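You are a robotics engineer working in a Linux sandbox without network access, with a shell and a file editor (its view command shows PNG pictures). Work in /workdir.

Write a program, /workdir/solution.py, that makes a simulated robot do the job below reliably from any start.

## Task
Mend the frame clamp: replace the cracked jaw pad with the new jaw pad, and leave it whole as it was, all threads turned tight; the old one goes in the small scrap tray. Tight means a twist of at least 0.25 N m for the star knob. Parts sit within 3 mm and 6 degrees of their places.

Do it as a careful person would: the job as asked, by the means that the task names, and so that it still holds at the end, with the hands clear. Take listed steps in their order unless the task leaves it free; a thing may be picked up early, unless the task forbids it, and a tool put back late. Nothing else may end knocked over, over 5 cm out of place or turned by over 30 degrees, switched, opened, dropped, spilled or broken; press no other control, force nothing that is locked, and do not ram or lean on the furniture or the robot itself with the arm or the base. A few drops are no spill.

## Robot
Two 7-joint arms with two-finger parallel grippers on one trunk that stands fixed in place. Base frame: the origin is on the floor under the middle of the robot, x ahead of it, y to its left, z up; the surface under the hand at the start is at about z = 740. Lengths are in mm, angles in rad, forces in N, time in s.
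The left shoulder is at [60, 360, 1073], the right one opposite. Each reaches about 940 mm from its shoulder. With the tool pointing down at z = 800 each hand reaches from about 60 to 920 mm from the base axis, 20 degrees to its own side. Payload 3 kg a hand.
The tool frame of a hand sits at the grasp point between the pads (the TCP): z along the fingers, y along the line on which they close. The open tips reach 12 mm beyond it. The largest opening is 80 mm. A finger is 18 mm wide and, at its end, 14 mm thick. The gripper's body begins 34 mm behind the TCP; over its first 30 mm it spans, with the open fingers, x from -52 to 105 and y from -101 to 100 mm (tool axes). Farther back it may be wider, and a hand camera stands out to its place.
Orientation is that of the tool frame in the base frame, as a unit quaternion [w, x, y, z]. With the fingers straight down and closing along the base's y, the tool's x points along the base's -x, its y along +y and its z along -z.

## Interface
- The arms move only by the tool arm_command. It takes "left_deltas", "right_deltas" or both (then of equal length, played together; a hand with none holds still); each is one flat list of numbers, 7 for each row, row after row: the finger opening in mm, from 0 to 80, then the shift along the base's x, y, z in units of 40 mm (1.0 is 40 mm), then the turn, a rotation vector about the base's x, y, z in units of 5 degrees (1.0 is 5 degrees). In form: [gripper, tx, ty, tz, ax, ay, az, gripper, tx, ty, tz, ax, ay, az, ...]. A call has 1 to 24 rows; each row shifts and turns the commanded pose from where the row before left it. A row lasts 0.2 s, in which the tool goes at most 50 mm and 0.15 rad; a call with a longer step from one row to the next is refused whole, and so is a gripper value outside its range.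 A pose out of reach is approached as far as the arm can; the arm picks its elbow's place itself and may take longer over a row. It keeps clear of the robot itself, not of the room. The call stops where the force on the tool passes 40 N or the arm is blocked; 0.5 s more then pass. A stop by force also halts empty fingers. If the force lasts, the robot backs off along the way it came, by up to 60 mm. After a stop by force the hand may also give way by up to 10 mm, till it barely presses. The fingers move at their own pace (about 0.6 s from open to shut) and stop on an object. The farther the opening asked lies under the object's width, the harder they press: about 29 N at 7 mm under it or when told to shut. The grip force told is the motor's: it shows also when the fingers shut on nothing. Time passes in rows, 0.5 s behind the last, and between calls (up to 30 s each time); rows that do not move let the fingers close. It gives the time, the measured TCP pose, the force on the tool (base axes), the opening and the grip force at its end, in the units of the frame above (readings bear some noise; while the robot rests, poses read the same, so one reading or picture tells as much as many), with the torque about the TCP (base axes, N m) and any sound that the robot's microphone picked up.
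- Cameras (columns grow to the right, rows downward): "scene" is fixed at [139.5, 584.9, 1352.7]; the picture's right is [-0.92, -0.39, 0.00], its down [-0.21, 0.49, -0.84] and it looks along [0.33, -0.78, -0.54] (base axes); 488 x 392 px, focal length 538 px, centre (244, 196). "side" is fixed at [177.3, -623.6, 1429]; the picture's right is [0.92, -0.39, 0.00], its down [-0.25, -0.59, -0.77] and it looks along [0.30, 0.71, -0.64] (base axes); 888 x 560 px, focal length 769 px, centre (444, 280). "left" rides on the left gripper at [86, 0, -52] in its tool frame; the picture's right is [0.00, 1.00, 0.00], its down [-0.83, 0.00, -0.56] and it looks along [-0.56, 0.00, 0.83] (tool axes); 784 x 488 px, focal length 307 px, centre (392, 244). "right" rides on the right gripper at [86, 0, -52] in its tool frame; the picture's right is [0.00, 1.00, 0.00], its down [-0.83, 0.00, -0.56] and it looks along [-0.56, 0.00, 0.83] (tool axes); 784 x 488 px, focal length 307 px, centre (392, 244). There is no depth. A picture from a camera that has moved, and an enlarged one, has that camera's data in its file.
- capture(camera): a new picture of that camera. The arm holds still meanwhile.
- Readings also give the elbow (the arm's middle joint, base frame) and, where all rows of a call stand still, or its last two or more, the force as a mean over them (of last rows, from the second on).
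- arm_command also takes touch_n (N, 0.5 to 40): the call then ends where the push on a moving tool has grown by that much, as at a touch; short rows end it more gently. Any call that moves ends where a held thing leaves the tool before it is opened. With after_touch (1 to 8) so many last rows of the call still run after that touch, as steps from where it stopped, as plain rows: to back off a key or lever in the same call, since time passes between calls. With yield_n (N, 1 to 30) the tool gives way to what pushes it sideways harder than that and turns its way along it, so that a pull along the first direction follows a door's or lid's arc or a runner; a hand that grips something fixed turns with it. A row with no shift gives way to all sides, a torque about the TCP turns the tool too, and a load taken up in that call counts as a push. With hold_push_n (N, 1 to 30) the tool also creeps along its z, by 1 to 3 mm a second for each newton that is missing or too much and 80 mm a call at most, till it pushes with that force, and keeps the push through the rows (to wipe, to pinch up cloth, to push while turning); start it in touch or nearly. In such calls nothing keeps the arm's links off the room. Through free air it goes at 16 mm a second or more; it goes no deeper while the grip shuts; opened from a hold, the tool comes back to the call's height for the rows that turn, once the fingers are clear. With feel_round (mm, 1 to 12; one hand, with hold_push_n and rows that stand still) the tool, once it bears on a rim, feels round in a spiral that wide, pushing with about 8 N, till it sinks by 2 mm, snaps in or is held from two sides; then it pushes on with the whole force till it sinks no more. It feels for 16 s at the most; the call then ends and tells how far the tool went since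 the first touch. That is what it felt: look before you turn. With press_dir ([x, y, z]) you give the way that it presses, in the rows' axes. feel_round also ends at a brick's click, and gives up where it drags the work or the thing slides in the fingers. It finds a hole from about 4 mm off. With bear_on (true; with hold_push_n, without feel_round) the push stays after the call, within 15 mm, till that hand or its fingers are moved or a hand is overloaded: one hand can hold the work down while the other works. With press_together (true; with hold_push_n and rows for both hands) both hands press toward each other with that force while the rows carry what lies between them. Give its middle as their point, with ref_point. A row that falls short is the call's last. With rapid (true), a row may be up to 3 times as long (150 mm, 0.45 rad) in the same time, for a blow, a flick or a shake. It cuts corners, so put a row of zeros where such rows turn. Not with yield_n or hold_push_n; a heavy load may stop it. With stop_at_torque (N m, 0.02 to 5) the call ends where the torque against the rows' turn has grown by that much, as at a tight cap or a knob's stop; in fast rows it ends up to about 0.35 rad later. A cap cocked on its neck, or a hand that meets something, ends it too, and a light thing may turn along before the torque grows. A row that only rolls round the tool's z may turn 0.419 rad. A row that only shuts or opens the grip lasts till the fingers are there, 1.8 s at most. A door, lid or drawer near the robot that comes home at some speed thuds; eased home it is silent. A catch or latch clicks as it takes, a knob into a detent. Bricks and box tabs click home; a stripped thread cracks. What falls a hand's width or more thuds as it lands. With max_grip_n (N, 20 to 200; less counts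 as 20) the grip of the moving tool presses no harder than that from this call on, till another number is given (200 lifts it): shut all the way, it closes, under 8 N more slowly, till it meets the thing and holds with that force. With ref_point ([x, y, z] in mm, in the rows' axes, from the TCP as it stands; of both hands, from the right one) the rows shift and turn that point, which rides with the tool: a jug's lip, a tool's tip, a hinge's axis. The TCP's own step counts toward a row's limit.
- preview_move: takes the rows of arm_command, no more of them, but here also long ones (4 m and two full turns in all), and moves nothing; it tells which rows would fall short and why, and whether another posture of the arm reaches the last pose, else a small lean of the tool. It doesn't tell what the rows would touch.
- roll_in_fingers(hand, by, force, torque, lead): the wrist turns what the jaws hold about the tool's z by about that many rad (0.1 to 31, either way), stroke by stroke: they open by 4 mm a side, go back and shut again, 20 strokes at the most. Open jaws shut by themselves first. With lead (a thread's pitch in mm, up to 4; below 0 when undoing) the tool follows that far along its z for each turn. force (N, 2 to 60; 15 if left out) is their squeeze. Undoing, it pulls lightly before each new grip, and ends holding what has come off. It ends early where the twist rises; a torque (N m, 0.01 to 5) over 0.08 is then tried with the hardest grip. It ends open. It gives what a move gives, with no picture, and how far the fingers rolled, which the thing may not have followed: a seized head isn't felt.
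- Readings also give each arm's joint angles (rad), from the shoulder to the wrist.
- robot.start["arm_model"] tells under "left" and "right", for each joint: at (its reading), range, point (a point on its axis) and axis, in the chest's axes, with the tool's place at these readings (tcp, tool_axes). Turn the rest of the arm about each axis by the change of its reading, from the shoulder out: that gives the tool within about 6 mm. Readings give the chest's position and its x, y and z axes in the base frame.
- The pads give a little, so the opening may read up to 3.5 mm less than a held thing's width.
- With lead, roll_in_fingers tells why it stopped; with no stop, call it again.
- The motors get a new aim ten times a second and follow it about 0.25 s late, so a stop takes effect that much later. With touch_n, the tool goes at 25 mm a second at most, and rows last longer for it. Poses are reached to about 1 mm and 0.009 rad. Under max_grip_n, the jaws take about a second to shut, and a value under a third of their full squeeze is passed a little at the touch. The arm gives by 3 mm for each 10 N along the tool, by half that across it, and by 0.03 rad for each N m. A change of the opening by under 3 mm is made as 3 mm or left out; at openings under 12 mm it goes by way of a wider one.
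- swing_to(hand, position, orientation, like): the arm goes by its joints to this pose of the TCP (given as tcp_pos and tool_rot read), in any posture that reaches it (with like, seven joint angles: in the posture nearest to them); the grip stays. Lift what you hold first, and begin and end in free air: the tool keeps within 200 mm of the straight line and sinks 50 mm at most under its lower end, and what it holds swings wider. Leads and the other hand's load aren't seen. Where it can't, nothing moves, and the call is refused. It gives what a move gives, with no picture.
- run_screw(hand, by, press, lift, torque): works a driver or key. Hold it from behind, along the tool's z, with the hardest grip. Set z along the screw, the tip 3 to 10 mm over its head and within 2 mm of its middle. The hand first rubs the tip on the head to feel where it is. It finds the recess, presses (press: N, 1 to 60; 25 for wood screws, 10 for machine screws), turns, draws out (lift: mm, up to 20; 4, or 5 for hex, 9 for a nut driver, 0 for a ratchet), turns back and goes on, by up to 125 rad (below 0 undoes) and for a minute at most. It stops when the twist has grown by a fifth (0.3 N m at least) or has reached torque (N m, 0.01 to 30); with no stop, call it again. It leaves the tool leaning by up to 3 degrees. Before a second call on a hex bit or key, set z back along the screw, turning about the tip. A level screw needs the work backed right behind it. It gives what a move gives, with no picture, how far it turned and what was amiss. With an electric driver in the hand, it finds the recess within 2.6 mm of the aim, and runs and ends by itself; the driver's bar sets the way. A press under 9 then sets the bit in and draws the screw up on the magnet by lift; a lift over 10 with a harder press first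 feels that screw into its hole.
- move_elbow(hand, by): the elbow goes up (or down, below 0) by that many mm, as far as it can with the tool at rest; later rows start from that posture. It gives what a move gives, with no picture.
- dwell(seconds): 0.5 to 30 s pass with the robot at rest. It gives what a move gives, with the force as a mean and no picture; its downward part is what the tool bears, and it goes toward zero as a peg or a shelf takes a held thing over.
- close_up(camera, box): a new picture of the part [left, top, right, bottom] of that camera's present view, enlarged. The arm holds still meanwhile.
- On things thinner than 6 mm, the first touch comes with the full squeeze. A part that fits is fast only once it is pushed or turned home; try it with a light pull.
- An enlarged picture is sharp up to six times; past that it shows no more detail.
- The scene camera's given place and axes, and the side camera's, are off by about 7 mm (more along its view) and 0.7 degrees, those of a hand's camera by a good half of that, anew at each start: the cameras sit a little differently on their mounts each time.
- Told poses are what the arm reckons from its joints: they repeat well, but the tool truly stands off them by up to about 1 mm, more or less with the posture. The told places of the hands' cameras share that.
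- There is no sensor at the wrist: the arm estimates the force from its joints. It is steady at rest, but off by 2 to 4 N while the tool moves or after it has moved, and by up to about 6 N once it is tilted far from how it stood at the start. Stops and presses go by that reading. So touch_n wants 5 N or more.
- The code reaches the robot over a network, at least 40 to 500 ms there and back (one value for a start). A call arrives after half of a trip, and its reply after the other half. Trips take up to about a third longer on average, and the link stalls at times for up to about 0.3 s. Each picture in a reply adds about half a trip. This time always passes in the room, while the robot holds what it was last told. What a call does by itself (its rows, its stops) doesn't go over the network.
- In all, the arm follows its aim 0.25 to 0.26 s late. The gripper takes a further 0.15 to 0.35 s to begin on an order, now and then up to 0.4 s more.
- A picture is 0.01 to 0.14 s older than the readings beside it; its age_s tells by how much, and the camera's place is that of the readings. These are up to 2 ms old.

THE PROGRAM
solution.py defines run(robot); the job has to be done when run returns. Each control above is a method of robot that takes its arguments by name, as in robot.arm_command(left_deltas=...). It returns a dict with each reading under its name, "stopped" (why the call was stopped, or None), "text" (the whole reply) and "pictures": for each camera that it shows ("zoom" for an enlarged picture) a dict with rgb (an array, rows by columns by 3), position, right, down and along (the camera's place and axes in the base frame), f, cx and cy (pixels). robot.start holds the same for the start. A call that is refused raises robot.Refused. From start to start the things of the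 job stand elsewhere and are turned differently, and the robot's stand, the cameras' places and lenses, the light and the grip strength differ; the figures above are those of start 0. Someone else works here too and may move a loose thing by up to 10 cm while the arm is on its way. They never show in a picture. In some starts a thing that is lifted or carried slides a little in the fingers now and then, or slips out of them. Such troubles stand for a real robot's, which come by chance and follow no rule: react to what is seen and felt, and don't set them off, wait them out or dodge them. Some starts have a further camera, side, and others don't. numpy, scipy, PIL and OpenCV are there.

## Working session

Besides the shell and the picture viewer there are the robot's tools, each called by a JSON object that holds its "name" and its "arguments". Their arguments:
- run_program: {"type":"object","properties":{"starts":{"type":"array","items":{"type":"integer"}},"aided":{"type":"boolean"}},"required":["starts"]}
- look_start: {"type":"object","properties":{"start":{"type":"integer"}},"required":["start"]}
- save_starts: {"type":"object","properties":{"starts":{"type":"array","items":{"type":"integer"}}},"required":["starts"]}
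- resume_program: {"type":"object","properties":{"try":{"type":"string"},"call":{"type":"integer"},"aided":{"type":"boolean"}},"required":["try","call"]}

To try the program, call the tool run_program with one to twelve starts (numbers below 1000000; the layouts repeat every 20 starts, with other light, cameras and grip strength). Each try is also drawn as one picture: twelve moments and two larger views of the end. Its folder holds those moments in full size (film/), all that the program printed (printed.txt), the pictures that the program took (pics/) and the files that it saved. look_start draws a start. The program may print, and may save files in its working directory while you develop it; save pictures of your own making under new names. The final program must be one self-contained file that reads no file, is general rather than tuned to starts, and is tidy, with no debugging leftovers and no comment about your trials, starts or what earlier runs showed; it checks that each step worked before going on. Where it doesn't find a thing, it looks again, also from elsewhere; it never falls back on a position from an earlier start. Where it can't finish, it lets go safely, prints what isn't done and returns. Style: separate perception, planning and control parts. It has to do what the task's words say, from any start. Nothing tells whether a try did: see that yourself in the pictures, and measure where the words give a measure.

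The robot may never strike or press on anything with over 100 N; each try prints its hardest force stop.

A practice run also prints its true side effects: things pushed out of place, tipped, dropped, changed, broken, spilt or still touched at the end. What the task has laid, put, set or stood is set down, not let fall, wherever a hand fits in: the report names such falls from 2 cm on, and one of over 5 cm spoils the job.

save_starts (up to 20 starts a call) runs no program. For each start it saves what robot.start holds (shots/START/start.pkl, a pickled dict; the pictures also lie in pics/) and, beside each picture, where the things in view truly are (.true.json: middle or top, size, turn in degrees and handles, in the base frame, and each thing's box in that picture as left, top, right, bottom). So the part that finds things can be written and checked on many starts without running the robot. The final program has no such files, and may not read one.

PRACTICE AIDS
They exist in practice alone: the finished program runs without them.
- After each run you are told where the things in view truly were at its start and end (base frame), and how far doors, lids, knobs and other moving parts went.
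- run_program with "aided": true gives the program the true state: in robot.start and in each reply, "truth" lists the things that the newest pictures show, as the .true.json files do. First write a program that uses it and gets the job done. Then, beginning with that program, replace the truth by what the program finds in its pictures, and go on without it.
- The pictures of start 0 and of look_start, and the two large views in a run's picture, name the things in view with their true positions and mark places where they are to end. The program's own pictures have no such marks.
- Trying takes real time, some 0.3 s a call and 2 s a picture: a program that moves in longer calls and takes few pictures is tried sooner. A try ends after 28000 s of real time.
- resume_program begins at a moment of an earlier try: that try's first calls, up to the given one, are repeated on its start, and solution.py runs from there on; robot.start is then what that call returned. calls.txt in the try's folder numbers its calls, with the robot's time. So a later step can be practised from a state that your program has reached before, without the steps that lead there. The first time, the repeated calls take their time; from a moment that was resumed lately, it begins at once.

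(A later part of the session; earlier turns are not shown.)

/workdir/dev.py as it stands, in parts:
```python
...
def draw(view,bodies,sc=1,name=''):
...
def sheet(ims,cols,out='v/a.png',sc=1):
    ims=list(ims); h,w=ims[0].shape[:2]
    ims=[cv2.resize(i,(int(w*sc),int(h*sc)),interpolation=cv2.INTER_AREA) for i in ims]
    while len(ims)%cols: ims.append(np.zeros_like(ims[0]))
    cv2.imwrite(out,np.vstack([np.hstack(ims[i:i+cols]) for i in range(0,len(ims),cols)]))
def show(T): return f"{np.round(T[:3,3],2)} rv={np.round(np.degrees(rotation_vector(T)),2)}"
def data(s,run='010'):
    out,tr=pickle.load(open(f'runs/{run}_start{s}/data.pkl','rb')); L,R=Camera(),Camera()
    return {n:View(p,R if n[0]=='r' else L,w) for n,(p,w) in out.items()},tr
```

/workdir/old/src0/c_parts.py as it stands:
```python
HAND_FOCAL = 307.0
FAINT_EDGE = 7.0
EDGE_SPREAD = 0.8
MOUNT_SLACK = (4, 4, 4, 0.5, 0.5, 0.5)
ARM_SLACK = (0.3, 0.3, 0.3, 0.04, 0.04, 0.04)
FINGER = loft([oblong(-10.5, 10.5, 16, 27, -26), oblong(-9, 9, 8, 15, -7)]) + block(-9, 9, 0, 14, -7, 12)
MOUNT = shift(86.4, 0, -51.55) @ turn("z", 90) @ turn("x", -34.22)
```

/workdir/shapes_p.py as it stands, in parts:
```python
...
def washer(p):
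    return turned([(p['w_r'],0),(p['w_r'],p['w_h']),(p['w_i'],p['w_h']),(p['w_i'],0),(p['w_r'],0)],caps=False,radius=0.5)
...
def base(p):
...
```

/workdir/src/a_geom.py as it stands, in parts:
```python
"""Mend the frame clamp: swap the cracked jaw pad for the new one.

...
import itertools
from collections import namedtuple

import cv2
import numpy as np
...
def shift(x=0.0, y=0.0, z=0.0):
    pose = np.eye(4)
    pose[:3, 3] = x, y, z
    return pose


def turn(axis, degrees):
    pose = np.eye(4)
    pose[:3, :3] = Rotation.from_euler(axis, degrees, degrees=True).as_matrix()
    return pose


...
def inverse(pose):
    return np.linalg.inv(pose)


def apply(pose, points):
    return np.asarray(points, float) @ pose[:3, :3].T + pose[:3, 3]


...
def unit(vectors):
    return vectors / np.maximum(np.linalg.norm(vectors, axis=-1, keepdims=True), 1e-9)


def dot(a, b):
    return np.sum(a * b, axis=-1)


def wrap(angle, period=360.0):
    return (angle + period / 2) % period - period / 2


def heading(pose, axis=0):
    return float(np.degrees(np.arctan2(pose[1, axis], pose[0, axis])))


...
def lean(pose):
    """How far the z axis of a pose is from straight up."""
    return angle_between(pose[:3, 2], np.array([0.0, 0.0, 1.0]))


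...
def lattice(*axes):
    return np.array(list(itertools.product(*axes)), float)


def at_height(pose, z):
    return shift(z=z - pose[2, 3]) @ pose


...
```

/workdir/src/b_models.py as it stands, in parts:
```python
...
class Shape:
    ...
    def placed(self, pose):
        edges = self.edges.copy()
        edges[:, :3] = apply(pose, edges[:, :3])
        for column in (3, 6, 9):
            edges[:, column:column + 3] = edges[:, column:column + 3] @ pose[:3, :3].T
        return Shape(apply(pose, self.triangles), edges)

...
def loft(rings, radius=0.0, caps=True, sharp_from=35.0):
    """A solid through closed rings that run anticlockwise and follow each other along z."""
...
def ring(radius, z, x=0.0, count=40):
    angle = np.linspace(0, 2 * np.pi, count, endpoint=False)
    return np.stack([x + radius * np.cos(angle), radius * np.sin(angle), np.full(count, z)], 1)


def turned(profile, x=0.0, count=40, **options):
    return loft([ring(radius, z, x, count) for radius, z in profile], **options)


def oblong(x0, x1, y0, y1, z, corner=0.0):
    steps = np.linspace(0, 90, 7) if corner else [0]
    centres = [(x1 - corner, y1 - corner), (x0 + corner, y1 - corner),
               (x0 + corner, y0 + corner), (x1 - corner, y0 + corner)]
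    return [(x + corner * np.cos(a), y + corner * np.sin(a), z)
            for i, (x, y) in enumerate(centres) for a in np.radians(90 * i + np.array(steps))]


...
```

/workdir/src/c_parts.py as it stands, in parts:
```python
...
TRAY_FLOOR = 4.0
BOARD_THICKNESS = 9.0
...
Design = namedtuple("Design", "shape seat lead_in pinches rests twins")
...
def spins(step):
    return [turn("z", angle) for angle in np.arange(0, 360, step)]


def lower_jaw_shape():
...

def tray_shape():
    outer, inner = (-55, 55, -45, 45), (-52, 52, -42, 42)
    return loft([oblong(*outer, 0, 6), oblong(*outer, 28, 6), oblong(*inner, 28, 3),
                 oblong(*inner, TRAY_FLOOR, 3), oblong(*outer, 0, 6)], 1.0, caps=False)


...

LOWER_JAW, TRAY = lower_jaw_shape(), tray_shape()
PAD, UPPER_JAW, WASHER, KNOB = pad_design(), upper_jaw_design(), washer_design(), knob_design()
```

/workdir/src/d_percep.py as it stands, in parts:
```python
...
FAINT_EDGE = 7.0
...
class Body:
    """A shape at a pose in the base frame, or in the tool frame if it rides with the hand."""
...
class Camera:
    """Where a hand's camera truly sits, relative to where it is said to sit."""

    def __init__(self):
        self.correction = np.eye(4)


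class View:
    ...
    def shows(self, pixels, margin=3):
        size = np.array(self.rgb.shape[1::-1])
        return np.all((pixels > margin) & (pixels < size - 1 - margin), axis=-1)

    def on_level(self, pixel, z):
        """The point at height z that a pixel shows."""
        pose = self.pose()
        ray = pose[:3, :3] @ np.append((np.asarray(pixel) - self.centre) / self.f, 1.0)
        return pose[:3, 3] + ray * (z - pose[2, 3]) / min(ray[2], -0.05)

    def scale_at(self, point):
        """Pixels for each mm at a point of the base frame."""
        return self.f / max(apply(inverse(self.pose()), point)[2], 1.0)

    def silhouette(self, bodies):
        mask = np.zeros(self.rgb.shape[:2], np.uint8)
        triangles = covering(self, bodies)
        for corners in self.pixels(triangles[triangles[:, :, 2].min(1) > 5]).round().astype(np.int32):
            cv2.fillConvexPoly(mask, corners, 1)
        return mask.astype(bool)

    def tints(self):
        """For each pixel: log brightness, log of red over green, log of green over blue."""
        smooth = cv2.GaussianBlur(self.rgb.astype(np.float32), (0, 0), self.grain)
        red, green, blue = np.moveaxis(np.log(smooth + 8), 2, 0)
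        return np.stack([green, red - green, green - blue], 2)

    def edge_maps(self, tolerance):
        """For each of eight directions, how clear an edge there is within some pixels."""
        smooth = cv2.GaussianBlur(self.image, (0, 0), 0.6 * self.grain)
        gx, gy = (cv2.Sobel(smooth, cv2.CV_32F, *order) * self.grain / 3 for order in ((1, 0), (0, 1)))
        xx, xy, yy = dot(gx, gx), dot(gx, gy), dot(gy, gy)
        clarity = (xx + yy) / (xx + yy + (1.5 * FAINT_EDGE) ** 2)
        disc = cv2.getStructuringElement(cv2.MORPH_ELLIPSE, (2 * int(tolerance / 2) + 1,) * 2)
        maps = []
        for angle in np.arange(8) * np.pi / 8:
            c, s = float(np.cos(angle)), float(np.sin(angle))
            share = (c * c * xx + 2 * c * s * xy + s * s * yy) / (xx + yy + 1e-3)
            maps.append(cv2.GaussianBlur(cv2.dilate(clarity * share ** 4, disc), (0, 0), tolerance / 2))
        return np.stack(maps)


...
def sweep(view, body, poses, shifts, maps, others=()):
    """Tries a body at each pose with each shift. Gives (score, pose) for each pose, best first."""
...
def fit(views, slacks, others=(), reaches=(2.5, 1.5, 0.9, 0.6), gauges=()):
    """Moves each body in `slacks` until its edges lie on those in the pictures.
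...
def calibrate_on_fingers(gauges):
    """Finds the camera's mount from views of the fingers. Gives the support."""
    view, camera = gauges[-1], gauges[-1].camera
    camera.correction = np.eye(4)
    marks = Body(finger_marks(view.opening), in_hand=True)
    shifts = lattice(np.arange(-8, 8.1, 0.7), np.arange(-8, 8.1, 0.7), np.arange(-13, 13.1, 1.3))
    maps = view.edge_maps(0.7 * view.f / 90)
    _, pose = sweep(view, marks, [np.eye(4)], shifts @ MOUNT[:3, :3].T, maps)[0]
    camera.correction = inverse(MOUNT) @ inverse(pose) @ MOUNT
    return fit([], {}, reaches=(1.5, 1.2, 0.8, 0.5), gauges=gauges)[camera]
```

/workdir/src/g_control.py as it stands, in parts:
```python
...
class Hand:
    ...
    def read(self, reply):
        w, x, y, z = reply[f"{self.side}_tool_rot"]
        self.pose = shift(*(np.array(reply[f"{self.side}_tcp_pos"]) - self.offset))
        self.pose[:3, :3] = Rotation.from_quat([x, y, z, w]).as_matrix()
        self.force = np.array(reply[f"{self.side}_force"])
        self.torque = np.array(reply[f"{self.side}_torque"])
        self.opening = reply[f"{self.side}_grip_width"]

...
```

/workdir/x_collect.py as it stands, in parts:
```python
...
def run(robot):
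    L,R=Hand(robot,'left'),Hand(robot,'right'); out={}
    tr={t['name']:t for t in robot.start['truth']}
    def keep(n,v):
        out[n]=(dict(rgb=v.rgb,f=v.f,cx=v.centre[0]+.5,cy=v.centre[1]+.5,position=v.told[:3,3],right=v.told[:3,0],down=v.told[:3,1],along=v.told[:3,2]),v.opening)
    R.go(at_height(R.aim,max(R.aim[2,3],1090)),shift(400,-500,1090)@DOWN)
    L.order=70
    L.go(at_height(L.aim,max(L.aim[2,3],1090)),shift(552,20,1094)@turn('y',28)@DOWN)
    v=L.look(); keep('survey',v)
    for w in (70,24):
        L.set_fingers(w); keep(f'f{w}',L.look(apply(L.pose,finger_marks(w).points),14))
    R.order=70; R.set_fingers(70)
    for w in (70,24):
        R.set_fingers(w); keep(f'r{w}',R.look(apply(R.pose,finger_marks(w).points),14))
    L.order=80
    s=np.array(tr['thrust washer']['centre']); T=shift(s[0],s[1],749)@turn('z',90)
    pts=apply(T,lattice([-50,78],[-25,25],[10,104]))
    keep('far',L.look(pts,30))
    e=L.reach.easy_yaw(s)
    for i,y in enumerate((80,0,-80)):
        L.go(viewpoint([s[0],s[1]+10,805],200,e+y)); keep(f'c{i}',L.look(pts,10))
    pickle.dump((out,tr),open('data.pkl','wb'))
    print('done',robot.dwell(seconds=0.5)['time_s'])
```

View /workdir/v/a.png

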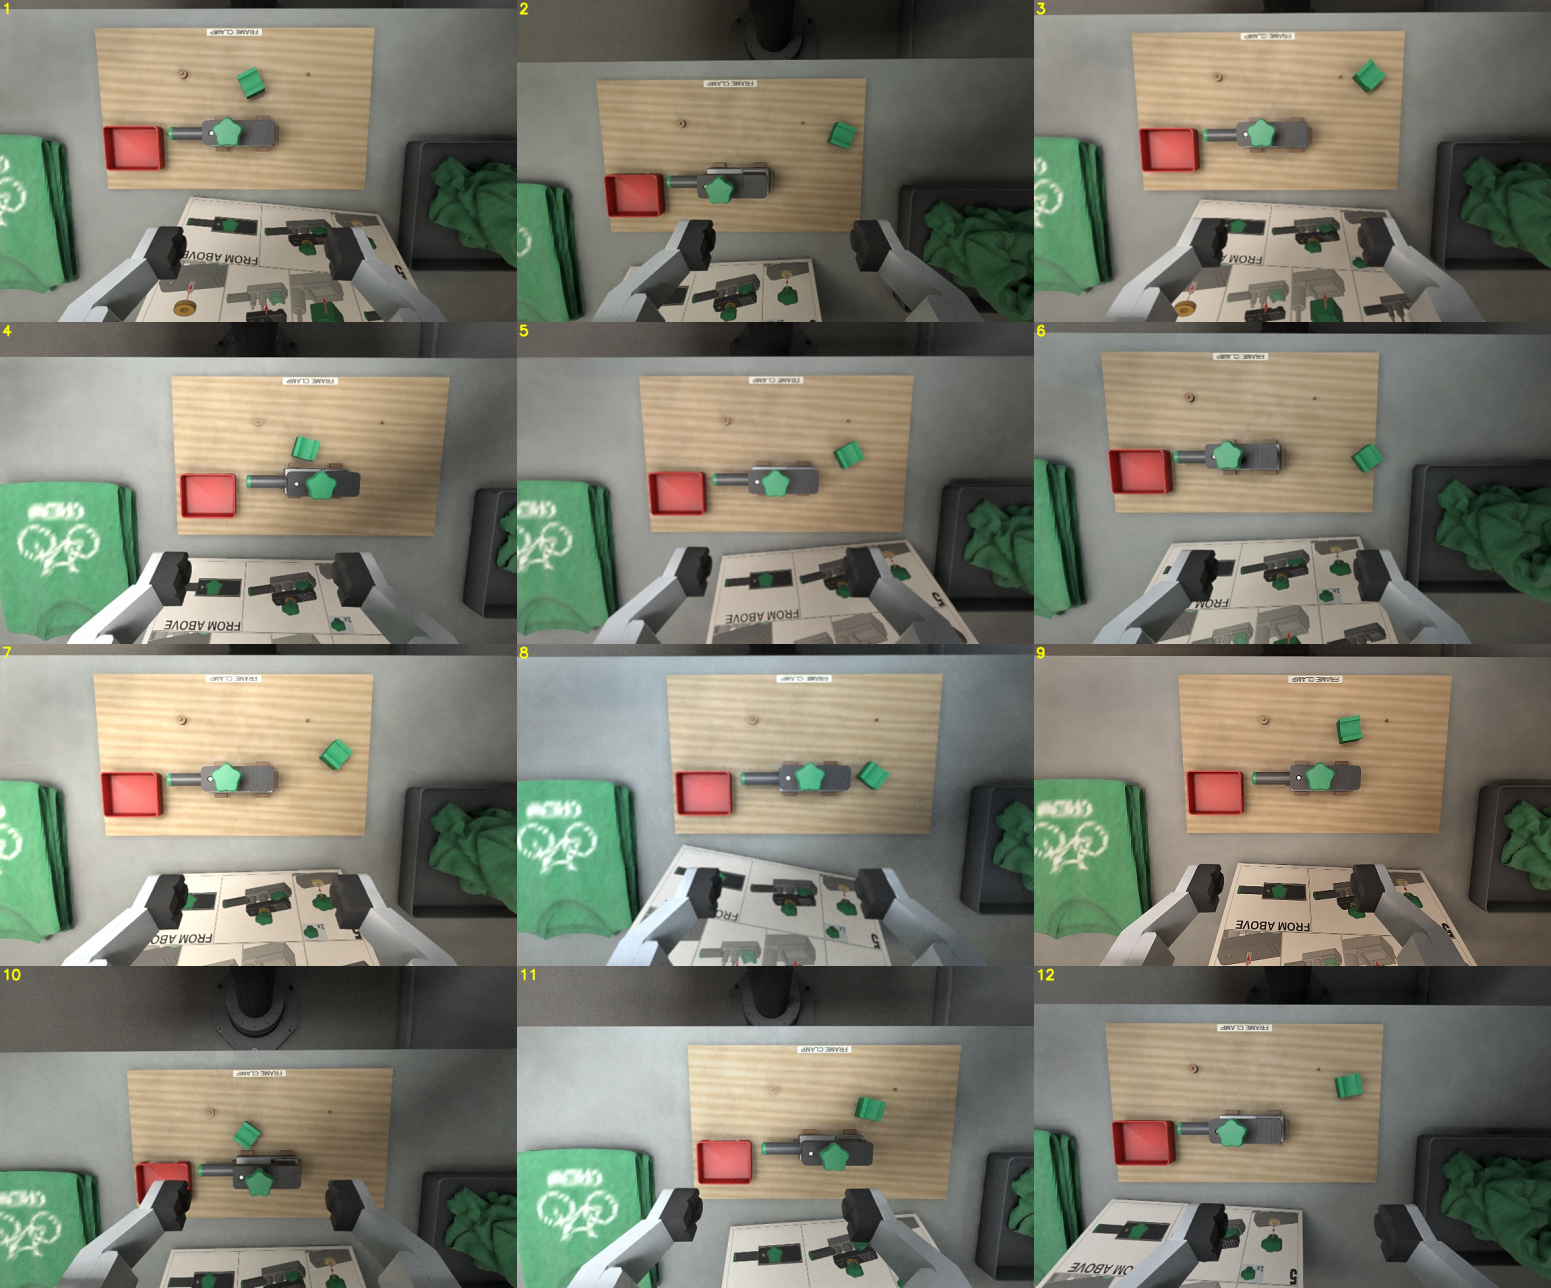

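View /workdir/v/b.png

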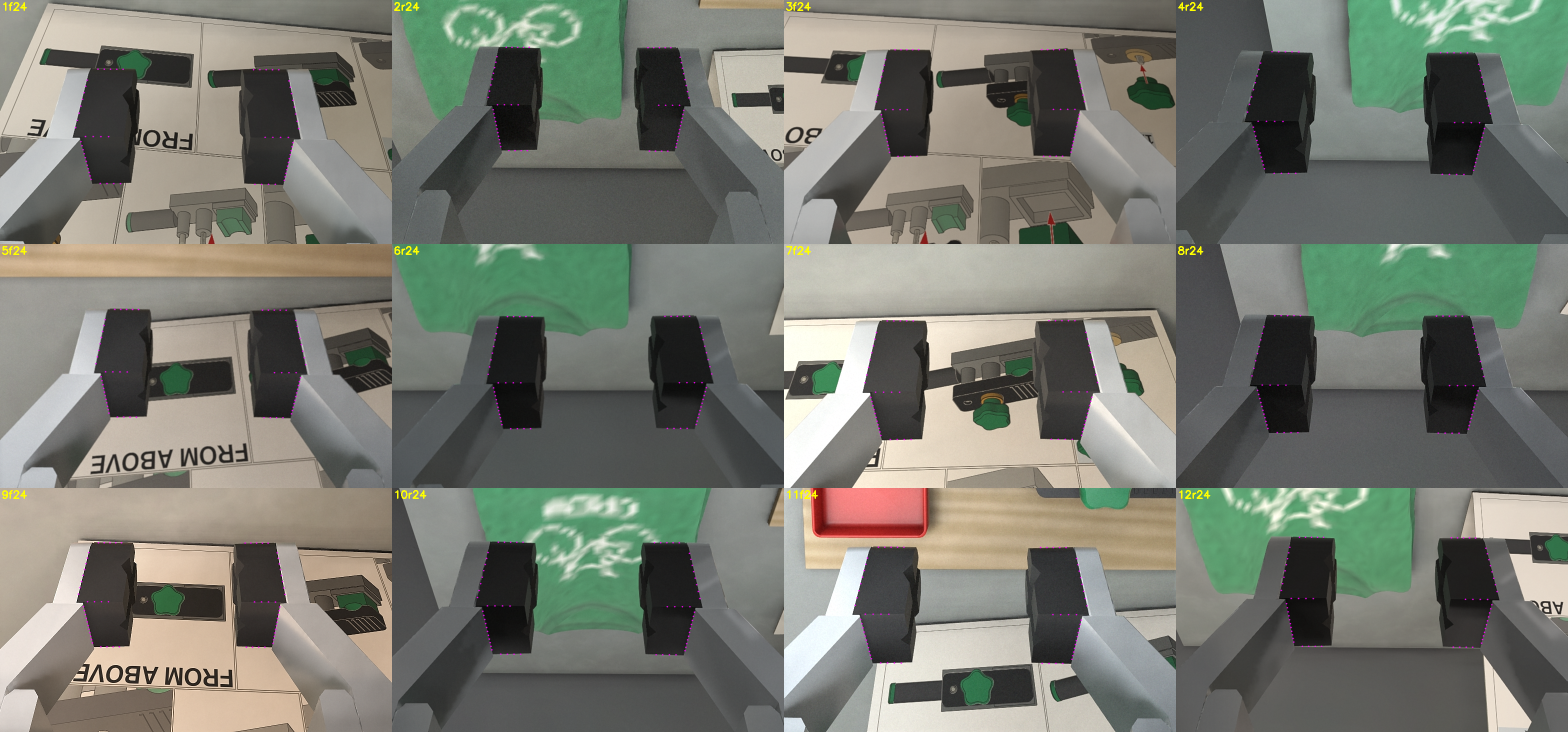

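```bash
cd /workdir; python3 - <<'E'
s=open('src/c_parts.py').read()
s=s.replace('''def tray_shape():
    outer, inner = (-55, 55, -45, 45), (-52, 52, -42, 42)
    return loft([oblong(*outer, 0, 6), oblong(*outer, 28, 6), oblong(*inner, 28, 3),
                 oblong(*inner, TRAY_FLOOR, 3), oblong(*outer, 0, 6)], 1.0, caps=False)
''','''def tray_design():
    outer, inner = (-55, 55, -45, 45), (-52, 52, -42, 42)
    shape = loft([oblong(*outer, 0, 6), oblong(*outer, 28, 6), oblong(*inner, 28, 3),
                  oblong(*inner, TRAY_FLOOR, 3)], 1.0)
    return Design(shape, None, None, [], [np.eye(4)], spins(180))
''')
s=s.replace("lower_jaw_shape(), tray_shape()","lower_jaw_shape(), tray_design()")
open('src/c_parts.py','w').write(s)
s=open('src/d_percep.py').read()
s=s.replace("np.arange(-8, 8.1, 0.7), np.arange(-8, 8.1, 0.7), np.arange(-13, 13.1, 1.3)","np.arange(-12, 12.1, 0.7), np.arange(-12, 12.1, 0.7), np.arange(-18, 18.1, 1.3)")
s=s.replace('''    """Where a hand's camera truly sits, relative to where it is said to sit."""

    def __init__(self):
        self.correction = np.eye(4)
''','''    """Where a hand's camera sits relative to its told place, and how the board looks to it."""

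    def __init__(self):
        self.correction = np.eye(4)
        self.wood = np.array([5.0, 0.2, 0.27])
''')
s=s.replace('''    def tints(self):
        """For each pixel: log brightness, log of red over green, log of green over blue."""''','''    @cached_property
    def tints(self):
        """For each pixel: log brightness, log of red over green, log of green over blue."""''')
s=s.replace('''    def scale_at(self, point):
        """Pixels for each mm at a point of the base frame."""
        return self.f / max(apply(inverse(self.pose()), point)[2], 1.0)
''','''    def project(self, points):
        return self.pixels(apply(inverse(self.pose()), points))

    def scale_at(self, point, in_hand=False):
        """Pixels for each mm at a point."""
        return self.f / max(apply(inverse(self.pose(in_hand)), point)[2], 1.0)
''')
s=s.replace('''    def edge_maps(self, tolerance):
        """For each of eight directions, how clear an edge there is within some pixels."""
        smooth = cv2.GaussianBlur(self.image, (0, 0), 0.6 * self.grain)
        gx, gy = (cv2.Sobel(smooth, cv2.CV_32F, *order) * self.grain / 3 for order in ((1, 0), (0, 1)))
        xx, xy, yy = dot(gx, gx), dot(gx, gy), dot(gy, gy)
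        clarity = (xx + yy) / (xx + yy + (1.5 * FAINT_EDGE) ** 2)
''','''    @cached_property
    def slopes(self):
        """Products of the picture's gradients, and how clear an edge each pixel lies on."""
        smooth = cv2.GaussianBlur(self.image, (0, 0), 0.6 * self.grain)
        gx, gy = (cv2.Sobel(smooth, cv2.CV_32F, *order) * self.grain / 3 for order in ((1, 0), (0, 1)))
        xx, xy, yy = dot(gx, gx), dot(gx, gy), dot(gy, gy)
        return xx, xy, yy, (xx + yy) / (xx + yy + (1.5 * FAINT_EDGE) ** 2)

    def edge_maps(self, tolerance):
        """For each of eight directions, how clear an edge there is within some pixels."""
        xx, xy, yy, clarity = self.slopes
''')
s=s.replace("gx, gy = (cv2.Sobel(smooth, cv2.CV_32F, *order) * self.grain / 3","gx, gy = (cv2.Sobel(smooth, cv2.CV_32F, *order) * float(self.grain / 3)")
s=s.replace("maps = view.edge_maps(0.7 * view.f / 90)","maps = view.edge_maps(0.7 * view.scale_at(np.zeros(3), True))")
open('src/d_percep.py','w').write(s)
s=open('src/a_geom.py').read()
s=s.replace("from collections import namedtuple\n","from collections import namedtuple\nfrom functools import cached_property\n")
s+='''def meeting_point(origins, directions):
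    """The point nearest to some lines."""
    across = np.eye(3) - directions[:, :, None] * directions[:, None, :]
    return np.linalg.solve(across.sum(0), np.einsum("nij,nj->i", across, origins))


'''
open('src/a_geom.py','w').write(s)
E
cat > src/e_scene.py <<'E'
# Each colour as a test on a pixel's tints less those of the board's wood.
COLOURS = {
    "green": lambda light, warm, yellow: warm < -0.42,
    "red": lambda light, warm, yellow: (warm > 0.3) & (yellow < 0.05),
    "brass": lambda light, warm, yellow: (yellow > 0.3) & (warm > -0.15),
    "brown": lambda light, warm, yellow: (light < -0.4) & (abs(warm - 0.05) < 0.25) & (abs(yellow) < 0.2),
    "black": lambda light, warm, yellow: (light < -0.15) & (yellow < -0.12) & (abs(warm + 0.15) < 0.25),
    "wood": lambda light, warm, yellow: (abs(warm + yellow) < 0.2) & (abs(warm - yellow) < 0.2),
}

FLAT_SLACK = (2, 2, 0.1, 0.05, 0.05, 3)
LOOSE_SLACK = (2, 2, 1.5, 2, 2, 3)
GOOD_SUPPORT = 0.5

CELL = 2.0
GRID_CORNER, GRID_SIZE = np.array([150.0, -700.0]), (450, 700)


def cells(points):
    """The column and row of points on the grid that covers the bench."""
    index = np.round((np.asarray(points)[..., :2] - GRID_CORNER) / CELL).astype(np.int32)
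    return np.clip(index, 0, np.array(GRID_SIZE) - 1)


def on_grid(grid, points):
    index = cells(points)
    return grid[index[..., 1], index[..., 0]]


def grid_points(z):
    x, y = np.meshgrid(*(GRID_CORNER[i] + CELL * np.arange(GRID_SIZE[i]) for i in (0, 1)))
    return np.stack([x, y, np.full(x.shape, z)], 2)


def grown(mask, radius):
    disc = cv2.getStructuringElement(cv2.MORPH_ELLIPSE, (2 * int(abs(radius)) + 1,) * 2)
    return (cv2.dilate if radius > 0 else cv2.erode)(mask.astype(np.uint8), disc).astype(bool)


def colour_mask(view, colour):
    return COLOURS[colour](*np.moveaxis(view.tints - view.camera.wood, 2, 0))


def patches(view, mask, z):
    """The patches of a mask as (place at height z, area in square mm)."""
    _, _, stats, centres = cv2.connectedComponentsWithStats(grown(grown(mask, -1), 2).astype(np.uint8))
    places = [view.on_level(centre, z) for centre in centres[1:]]
    return [(place, size / view.scale_at(place) ** 2) for place, size in zip(places, stats[1:, 4])]


class Part(Body):
    """A loose thing. Its pose is None while it isn't known where it is."""

    def __init__(self, name, design, colour):
        super().__init__(design.shape)
        self.name, self.design, self.colour = name, design, colour


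class Scene:
    """What is believed of the bench, and how pictures put that right."""

    def __init__(self):
        self.base = Body(LOWER_JAW)
        self.old_pad = Part("cracked jaw pad", PAD, "brown")
        self.new_pad = Part("new jaw pad", PAD, "green")
        self.jaw = Part("upper jaw", UPPER_JAW, "black")
        self.washer = Part("thrust washer", WASHER, "brass")
        self.knob = Part("star knob", KNOB, "green")
        self.tray = Part("scrap tray", TRAY, "red")
        self.parts = [self.old_pad, self.new_pad, self.jaw, self.washer, self.knob]
        self.level = 745.0
        self.bare = np.zeros(GRID_SIZE[::-1], bool)
        self.board = self.bare.copy()

    def bodies(self, without=None):
        return [body for body in (self.base, self.tray, *self.parts)
                if body.pose is not None and body is not without]

    def seat(self, part):
        return self.base.pose @ part.design.seat

    def assume_whole(self, pose):
        """Takes the clamp to stand there, put together with its old pad."""
        self.base.pose, self.level = pose, pose[2, 3]
        for part in (self.old_pad, self.jaw, self.washer, self.knob):
            part.pose = self.seat(part)

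    def clamp_outline(self):
        """The whole clamp as one shape, with the knob taken as round."""
        knob = turned([(22.5, 12), (22.5, 27)], count=20).placed(KNOB.seat)
        return LOWER_JAW + UPPER_JAW.shape.placed(UPPER_JAW.seat) + knob

    def spot_clamp(self, view):
        """Looks for the clamp under each green patch of a wide view. Tells whether it is there."""
        clamp = Body(self.clamp_outline())
        shifts = lattice(np.arange(-12, 13, 2), np.arange(-12, 13, 2), [0])
        maps, results = view.edge_maps(4), [(0.0, None)]
        for place, area in patches(view, colour_mask(view, "green"), self.level + 100):
            if 700 < area < 4500:
                poses = [shift(*place[:2], self.level) @ spin for spin in spins(5)]
                results.append(sweep(view, clamp, poses, shifts, maps)[0])
        score, pose = max(results, key=lambda result: result[0])
        if score > 0.3:
            self.assume_whole(pose)
        return score > 0.3

    def measure_clamp(self, views, gauges):
        """Fits the whole clamp, the board's level and the camera's mount to views from all round."""
        clamp = Body(self.clamp_outline(), self.base.pose)
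        shifts = lattice(np.arange(-24, 25, 1.5), np.arange(-24, 25, 1.5), [0])
        poses = [clamp.pose @ turn("z", angle) for angle in (-4, -2, 0, 2, 4)]
        found = [sweep(view, clamp, poses, shifts, view.edge_maps(2 * view.scale_at(clamp.middle)))[0][1]
                 for view in views]
        eyes, mark = np.array([view.pose()[:3, 3] for view in views]), (0, 0, 70)
        point = meeting_point(eyes, unit(np.array([apply(pose, mark) for pose in found]) - eyes))
        clamp.pose = shift(*(point - apply(found[0], mark))) @ found[0]
        fit(views, {clamp: (3, 3, 3, 0.01, 0.01, 3)}, reaches=(3, 2, 1.5), gauges=gauges)
        self.assume_whole(clamp.pose)
        self.knob.pose = sweep(views[0], self.knob, [self.knob.pose @ spin for spin in spins(4)[:18]],
                               np.zeros((1, 3)), views[0].edge_maps(4))[0][1]
        slacks = {body: (1, 1, 0.4, 0.01, 0.01, 2) for body in (self.base, self.jaw, self.knob)}
        supports = fit(views, slacks, self.bodies(), reaches=(1.5, 1.2, 0.9, 0.6), gauges=gauges)
        self.level = float(np.mean([self.base.pose[2, 3], self.jaw.pose[2, 3] - UPPER_JAW.seat[2, 3],
                                    self.knob.pose[2, 3] - KNOB.seat[2, 3]]))
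        self.base.pose = at_height(self.base.pose, self.level)
        self.old_pad.pose, self.washer.pose = self.seat(self.old_pad), self.seat(self.washer)
        return min(supports.values()) > GOOD_SUPPORT

    def learn_wood(self, view):
        """Takes the board's tints from beside the clamp in a wide view."""
        beside = lattice(np.arange(-120, 121, 5), [-90, -75, -60, 60, 75, 90], [0])
        pixels = view.project(apply(self.base.pose, beside))
        u, v = pixels[view.shows(pixels)].round().astype(int).T
        clear = ~view.silhouette(self.bodies() + view.fingers)[v, u]
        if clear.sum() > 50:
            view.camera.wood = np.median(view.tints[v[clear], u[clear]], axis=0)

    def map_board(self, view):
        """Notes where a wide view shows plain wood, and from that the board's outline."""
        plain = colour_mask(view, "wood") & (view.slopes[3] < 0.45)
        pixels = view.project(grid_points(self.level)).astype(np.float32)
        seen = cv2.remap(plain.astype(np.uint8), pixels, None, cv2.INTER_NEAREST)
        _, labels = cv2.connectedComponents(grown(seen, -2).astype(np.uint8))
        near = on_grid(labels, apply(self.base.pose, ring(110, 0)))
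        if near.any():
            self.bare |= grown(labels == np.bincount(near[near > 0]).argmax(), 2)
            box = cv2.boxPoints(cv2.minAreaRect(cv2.findNonZero(self.bare.astype(np.uint8))))
            self.board = grown(cv2.fillConvexPoly(np.zeros(self.bare.shape, np.uint8),
                                                  box.round().astype(np.int32), 1), 2)

    def floor_under(self, point):
        """The height of the board, the tray's floor or the bench at a point."""
        if self.tray.pose is not None and np.all(np.abs(apply(inverse(self.tray.pose), point)[:2]) < (52, 42)):
            return self.tray.pose[2, 3] + TRAY_FLOOR
        return self.level if on_grid(grown(self.board, 1), point) else self.level - BOARD_THICKNESS

    def likely_places(self, view, part):
        """Where a view shows the part's colour with nothing known to account for it."""
        alike = [body for body in self.bodies(part) if getattr(body, "colour", "black") == part.colour]
        mask = colour_mask(view, part.colour) & ~grown(view.silhouette(alike + view.fingers), 2)
        size = np.sort(np.ptp(part.shape.points, axis=0))
        near_board = grown(self.board, 110 / CELL)
        found = [(abs(np.log(area / (size[1] * size[2]))), place)
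                 for place, area in patches(view, mask, self.level + size[0] / 2)
                 if 0.2 * size[0] * size[1] < area < 4 * size[1] * size[2] and on_grid(near_board, place)]
        return [place for _, place in sorted(found, key=lambda item: item[0])]

    def likeness(self, view, part):
        """How much of what the view should show of a part has its colour."""
        eye = view.pose(part.in_hand)[:3, 3]
        nearer = [body for body in self.bodies(part) if body.in_hand or not part.in_hand and
                  np.linalg.norm(body.middle - eye) < np.linalg.norm(part.middle - eye)]
        shown = view.silhouette([part]) & ~view.silhouette(nearer + view.fingers)
        return float(colour_mask(view, part.colour)[shown].sum() / max(shown.sum(), 30))

    def recognise(self, view, part, place):
        """Tries the part lying in each of its ways near a place. Tells whether one fits."""
        poses, floor = [], self.floor_under(place)
        for rest in part.design.rests:
            middle, low = apply(rest, part.shape.middle), apply(rest, part.shape.points)[:, 2].min()
            centre = view.on_level(view.project(place), floor + middle[2] - low)
            poses += [shift(*centre) @ spin @ shift(*-middle) @ rest for spin in spins(10)]
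        width = np.ptp(part.shape.points, axis=0).max() / 5 + 4
        shifts = lattice(np.arange(-width, width, 1.5), np.arange(-width, width, 1.5), [0])
        others = self.bodies(part)
        results = sweep(view, part, poses, shifts, view.edge_maps(2 * view.scale_at(place)), others)
        merits = []
        for _, pose in results[:6]:
            part.pose = pose
            found = fit([view], {part: FLAT_SLACK}, others)[part]
            merits.append((found * min(1.0, 2 * self.likeness(view, part)), part.pose))
        merit, pose = max(merits, key=lambda item: item[0])
        part.pose = pose if merit > GOOD_SUPPORT else None
        return merit > GOOD_SUPPORT


E
cat > t1.py <<'E'
from dev import *
ims=[];ims2=[]
for s in range(1,13):
    V,tr=data(s); G=[V['f70'],V['f24']]; calibrate_on_fingers(G); S=Scene(); t=time.time()
    c0=G[0].camera.correction.copy()
    ok=S.spot_clamp(V['survey']); p0=S.base.pose.copy(); t1=time.time()
    ok2=S.measure_clamp([V['c0'],V['c1'],V['c2']],G); t2=time.time()
    w=np.array(tr['thrust washer']['centre'])
    print(s,ok,ok2,np.round(p0[:2,3]-w[:2],1),np.round(S.base.pose[:3,3]-w*(1,1,0),2),round(heading(S.base.pose),2),'jaw',np.round((inverse(S.base.pose)@S.jaw.pose)[:3,3],2),'knob',np.round((inverse(S.base.pose)@S.knob.pose)[:3,3],2),'dcam',show(inverse(c0)@G[0].camera.correction),'t %.1f %.1f'%(t1-t,t2-t1))
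    v=V['survey']; S.learn_wood(v); S.map_board(v)
    for p in (S.tray,S.new_pad):
        pl=S.likely_places(v,p); r=S.recognise(v,p,pl[0]); T=[x for n,x in tr.items() if p.name in n][0]
        print('    ',p.name,len(pl),r,r and (np.round(p.middle-T['centre'],1),round(wrap(heading(p.pose)-T['yaw'],180),1)),'%.1f'%(time.time()-t2))
    ims.append(draw(V['c%d'%(s%3)],S.bodies(),name=str(s)))
    ims2.append(cv2.cvtColor((S.bare*155+S.board*100).astype(np.uint8).T[50:330,100:650].copy(),cv2.COLOR_GRAY2BGR))
    pickle.dump((S.base.pose,G[0].camera.correction,v.camera.wood),open(f'runs/010_start{s}/fit.pkl','wb'))
sheet(ims[:6],3,sc=0.66); sheet(ims2,4,'v/b.png',0.6)
E
python3 t1.py
```

```text
1 True True [-1.   0.7] [3.0000e-01 2.8000e-01 7.4882e+02] 90.22 jaw [-6.000e-02 -3.000e-02  5.221e+01] knob [-2.000e-02 -6.000e-02  7.603e+01] dcam [-0.09 -0.55 -0.07] rv=[-0.35  0.01 -0.17] t 2.4 1.3
     scrap tray 1 True (array([ 0.3, -4. , -9.2]), -0.0) 1.9
     new jaw pad 3 False False 2.9
2 True True [-0.3  0.8] [ 2.5000e-01 -4.3000e-01  7.4915e+02] 90.09 jaw [4.000e-02 0.000e+00 5.222e+01] knob [0.000e+00 4.000e-02 7.604e+01] dcam [ 0.49 -0.3  -0.03] rv=[-0.2  -0.27  0.11] t 3.1 1.1
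     scrap tray 1 True (array([ 3.2, -7. , -8.9]), 0.1) 1.8
     new jaw pad 2 True (array([ 0.9, -0.8,  0.2]), 0.7) 2.7
3 True True [3.3 0.1] [ 1.6000e+00 -4.6000e-01  7.4934e+02] 90.27 jaw [-0.07  0.06 52.2 ] knob [-2.000e-02  1.000e-01  7.592e+01] dcam [ 0.01 -0.02 -0.14] rv=[-0.03 -0.03 -0.05] t 2.3 1.1
     scrap tray 1 False False 1.7
     new jaw pad 4 True (array([ 4.3, -1.4,  0.3]), 0.6) 2.6
4 True True [-0.1  0.8] [-8.3000e-01  4.5000e-01  7.4952e+02] 89.91 jaw [-0.14 -0.06 52.21] knob [-1.700e-01 -2.000e-02  7.601e+01] dcam [ 0.22  0.06 -0.41] rv=[ 0.09 -0.16  0.09] t 3.1 1.3
     scrap tray 1 True (array([ 0. , -2.2, -8.5]), 0.0) 2.2
     new jaw pad 2 True (array([ 1. , -1.2,  0.5]), -0.0) 3.3
5 True True [-2.6  0.8] [-5.1000e-01  6.2000e-01  7.4879e+02] 89.93 jaw [-1.300e-01  1.000e-02  5.218e+01] knob [-2.900e-01 -2.000e-02  7.605e+01] dcam [ 0.27 -0.88  0.19] rv=[-0.53 -0.14  0.05] t 1.6 1.3
     scrap tray 1 True (array([-0.1, -2.8, -9.2]), 0.3) 2.2
     new jaw pad 2 True (array([-0.2, -0.3, -0.2]), 0.0) 3.2
6 True True [-0.4 -0.3] [-6.5000e-01  2.9000e-01  7.4886e+02] 90.06 jaw [-1.100e-01  1.000e-02  5.221e+01] knob [-1.100e-01  3.000e-02  7.601e+01] dcam [-0.27 -0.11 -0.16] rv=[-0.07  0.12 -0.05] t 2.6 1.3
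     scrap tray 1 False False 2.2
     new jaw pad 3 True (array([-0.1, -0.1, -0.1]), -0.2) 3.3
7 True True [ 1.7 -1.3] [-4.0000e-01 -6.3000e-01  7.4932e+02] 89.81 jaw [-1.200e-01 -1.000e-02  5.221e+01] knob [-1.600e-01 -3.000e-02  7.599e+01] dcam [-0.02  0.42 -0.59] rv=[0.31 0.03 0.09] t 2.6 1.3
     scrap tray 1 True (array([-0.9, -6.6, -8.7]), -0.5) 2.1
     new jaw pad 2 True (array([ 1.2, -1.9,  0.3]), 0.3) 3.2
8 True True [0.7 0.2] [-4.200e-01  1.000e-01  7.484e+02] 90.16 jaw [-1.400e-01 -5.000e-02  5.214e+01] knob [-1.100e-01 -7.000e-02  7.603e+01] dcam [ 0.46  0.23 -0.35] rv=[ 0.15 -0.28  0.02] t 2.5 1.3
     scrap tray 1 True (array([-0.4, -4.7, -9.6]), -0.2) 2.2
     new jaw pad 2 True (array([ 0.1,  1.3, -9.6]), -0.1) 3.3
9 True True [-0.4 -0.5] [ 1.2000e-01 -5.7000e-01  7.4912e+02] 90.13 jaw [3.000e-02 1.000e-01 5.227e+01] knob [-2.000e-02  8.000e-02  7.608e+01] dcam [-0.33 -0.32 -0.17] rv=[-0.21  0.1  -0.2 ] t 2.7 1.4
     scrap tray 1 True (array([-0.7,  1.7,  0.1]), 0.5) 2.3
     new jaw pad 2 True (array([-1.1,  0.8, -8.9]), 0.6) 3.5
10 True True [0.9 1.2] [-3.1000e-01  5.9000e-01  7.4776e+02] 90.13 jaw [-1.000e-01  1.000e-02  5.221e+01] knob [-2.000e-01 -2.000e-02  7.596e+01] dcam [0.63 0.53 0.37] rv=[ 0.09 -0.36  0.04] t 2.7 1.4
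     scrap tray 1 True (array([  3.7,  -4.9, -10.3]), -0.4) 1.7
     new jaw pad 1 False False 2.7
11 True True [2.1 0.5] [-3.0000e-02 -3.0000e-02  7.4887e+02] 90.04 jaw [-0.1  -0.07 52.22] knob [-1.500e-01 -5.000e-02  7.596e+01] dcam [ 0.03 -0.19 -0.34] rv=[-0.06 -0.    0.  ] t 4.6 1.6
     scrap tray 1 True (array([ 3. , -1.1, -9.2]), -0.1) 2.7
     new jaw pad 1 False False 3.9
12 True True [ 3.5 -1.5] [6.2000e-01 4.0000e-01 7.4905e+02] 90.12 jaw [-5.000e-02  1.000e-02  5.221e+01] knob [4.000e-02 3.000e-02 7.604e+01] dcam [-0.64  0.84 -0.86] rv=[ 0.61  0.26 -0.22] t 4.4 1.6
     scrap tray 1 True (array([ 2.4, -7.6, -8.9]), 0.2) 2.6
     new jaw pad 2 True (array([ 1.4, -0.8,  0. ]), -0.3) 4.0
```

View /workdir/v/a.png

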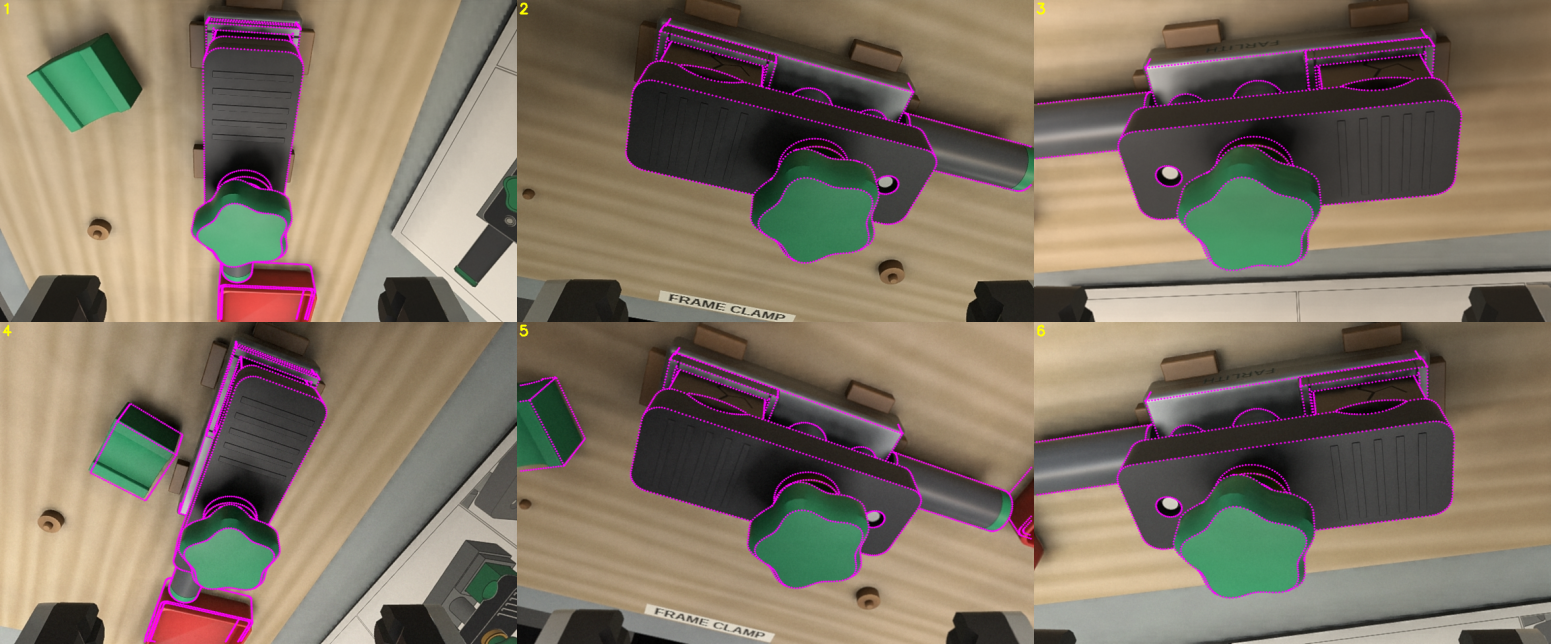

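View /workdir/v/b.png

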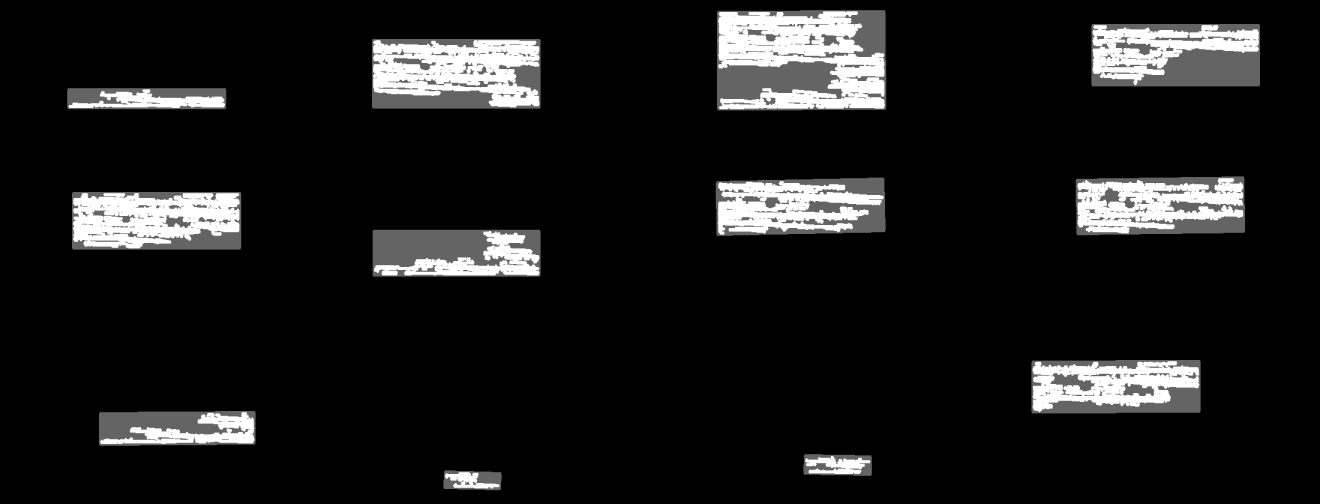

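```bash
cd /workdir; python3 - <<'E'
s=open('src/e_scene.py').read()
a=s.index('    def map_board'); b=s.index('    def floor_under')
s=s[:a]+'''    def map_board(self, view):
        """Notes the board's outline from a wide view, and where it shows plain wood."""
        pixels = view.project(grid_points(self.level)).astype(np.float32)
        wood, plain = (cv2.remap(mask.astype(np.uint8), pixels, None, cv2.INTER_NEAREST) > 0
                       for mask in (colour_mask(view, "wood"), view.slopes[3] < 0.85))
        _, labels = cv2.connectedComponents(grown(wood, -3).astype(np.uint8))
        near = on_grid(labels, apply(self.base.pose, ring(110, 0)))
        if near.any():
            wood = grown(labels == np.bincount(near[near > 0]).argmax(), 3)
            self.bare = wood & plain
            box = cv2.boxPoints(cv2.minAreaRect(cv2.findNonZero((wood | self.board).astype(np.uint8))))
            self.board = cv2.fillConvexPoly(np.zeros(wood.shape, np.uint8), box.round().astype(np.int32), 1) > 0

'''+s[b:]
s=s.replace("on_grid(grown(self.board, 1), point)","on_grid(self.board, point)")
open('src/e_scene.py','w').write(s)
E
cat > t2.py <<'E'
from dev import *
np.set_printoptions(suppress=True)
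ims=[];ims2=[]
for s in range(1,13):
    V,tr=data(s); S=Scene(); v=V['survey']; p,v.camera.correction,_=pickle.load(open(f'runs/010_start{s}/fit.pkl','rb')); S.assume_whole(p)
    S.learn_wood(v); S.map_board(v); o=''
    for p in (S.tray,S.new_pad):
        pl=S.likely_places(v,p); r=S.recognise(v,p,pl[0]); T=[x for n,x in tr.items() if p.name in n][0]
        o+=f"  {p.name} {len(pl)} {r} "+(f"{np.round(p.middle-T['centre'],1)} {wrap(heading(p.pose)-T['yaw'],180):.1f} lean {lean(p.pose):.0f} sup {fit([v],{p:FLAT_SLACK},S.bodies())[p]:.2f} like {S.likeness(v,p):.2f}" if r else '')
    print(s,np.round(v.camera.wood,2),o)
    ims2.append(cv2.cvtColor((S.bare*155+S.board*100).astype(np.uint8).T[50:330,100:650].copy(),cv2.COLOR_GRAY2BGR))
    v=V['c0']; im=draw(v,[],name=str(s))//2
    for c,k in (('green',(0,255,0)),('red',(0,0,255)),('brass',(0,255,255)),('brown',(0,80,160)),('black',(255,0,0))): im[colour_mask(v,c)]=k
    ims.append(im)
sheet(ims,4,sc=0.5); sheet(ims2,4,'v/b.png',0.6)
E
python3 t2.py
```

```text
1 [5.18 0.12 0.21]   scrap tray 1 False   new jaw pad 4 True [ 1.2  0.3 -0.2] 0.4 lean 180 sup 0.94 like 0.86
2 [4.96 0.12 0.25]   scrap tray 1 False   new jaw pad 2 True [ 0.9 -0.8  0.2] 0.7 lean 0 sup 0.85 like 0.88
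3 [5.17 0.14 0.22]   scrap tray 1 False   new jaw pad 4 True [ 4.3 -1.4  0.3] 0.6 lean 180 sup 0.66 like 0.88
4 [5.15 0.13 0.23]   scrap tray 1 True [-0.2 -1.3  0.5] 0.1 lean 0 sup 0.53 like 0.95  new jaw pad 3 True [ 1.  -1.2  0.5] -0.0 lean 180 sup 0.90 like 0.86
5 [5.13 0.13 0.21]   scrap tray 1 False   new jaw pad 4 True [-0.2 -0.3 -0.2] 0.0 lean 180 sup 0.70 like 0.87
6 [5.13 0.11 0.19]   scrap tray 1 False   new jaw pad 3 True [-0.1 -0.1 -0.1] -0.2 lean 180 sup 0.86 like 0.88
7 [5.41 0.13 0.21]   scrap tray 1 False   new jaw pad 2 True [ 1.2 -1.9  0.3] 0.3 lean 180 sup 0.91 like 0.86
8 [5.22 0.07 0.16]   scrap tray 1 False   new jaw pad 2 True [-0.3 -2.9 -0.6] -0.0 lean 0 sup 0.67 like 0.84
9 [5.07 0.19 0.26]   scrap tray 1 True [-0.7  1.7  0.1] 0.5 lean 0 sup 0.51 like 0.90  new jaw pad 2 True [ 0.6 -1.3  0.1] 0.5 lean 0 sup 0.88 like 0.88
10 [4.96 0.12 0.24]   scrap tray 1 False   new jaw pad 2 True [-0.3 -0.2 -1.3] -0.5 lean 180 sup 0.93 like 0.91
11 [5.08 0.1  0.2 ]   scrap tray 1 False   new jaw pad 2 True [ 1.5 -0.5 -0.1] 0.2 lean 180 sup 0.90 like 0.88
12 [5.1  0.1  0.18]   scrap tray 1 False   new jaw pad 4 True [ 1.4 -0.8  0. ] -0.3 lean 180 sup 0.95 like 0.89
```

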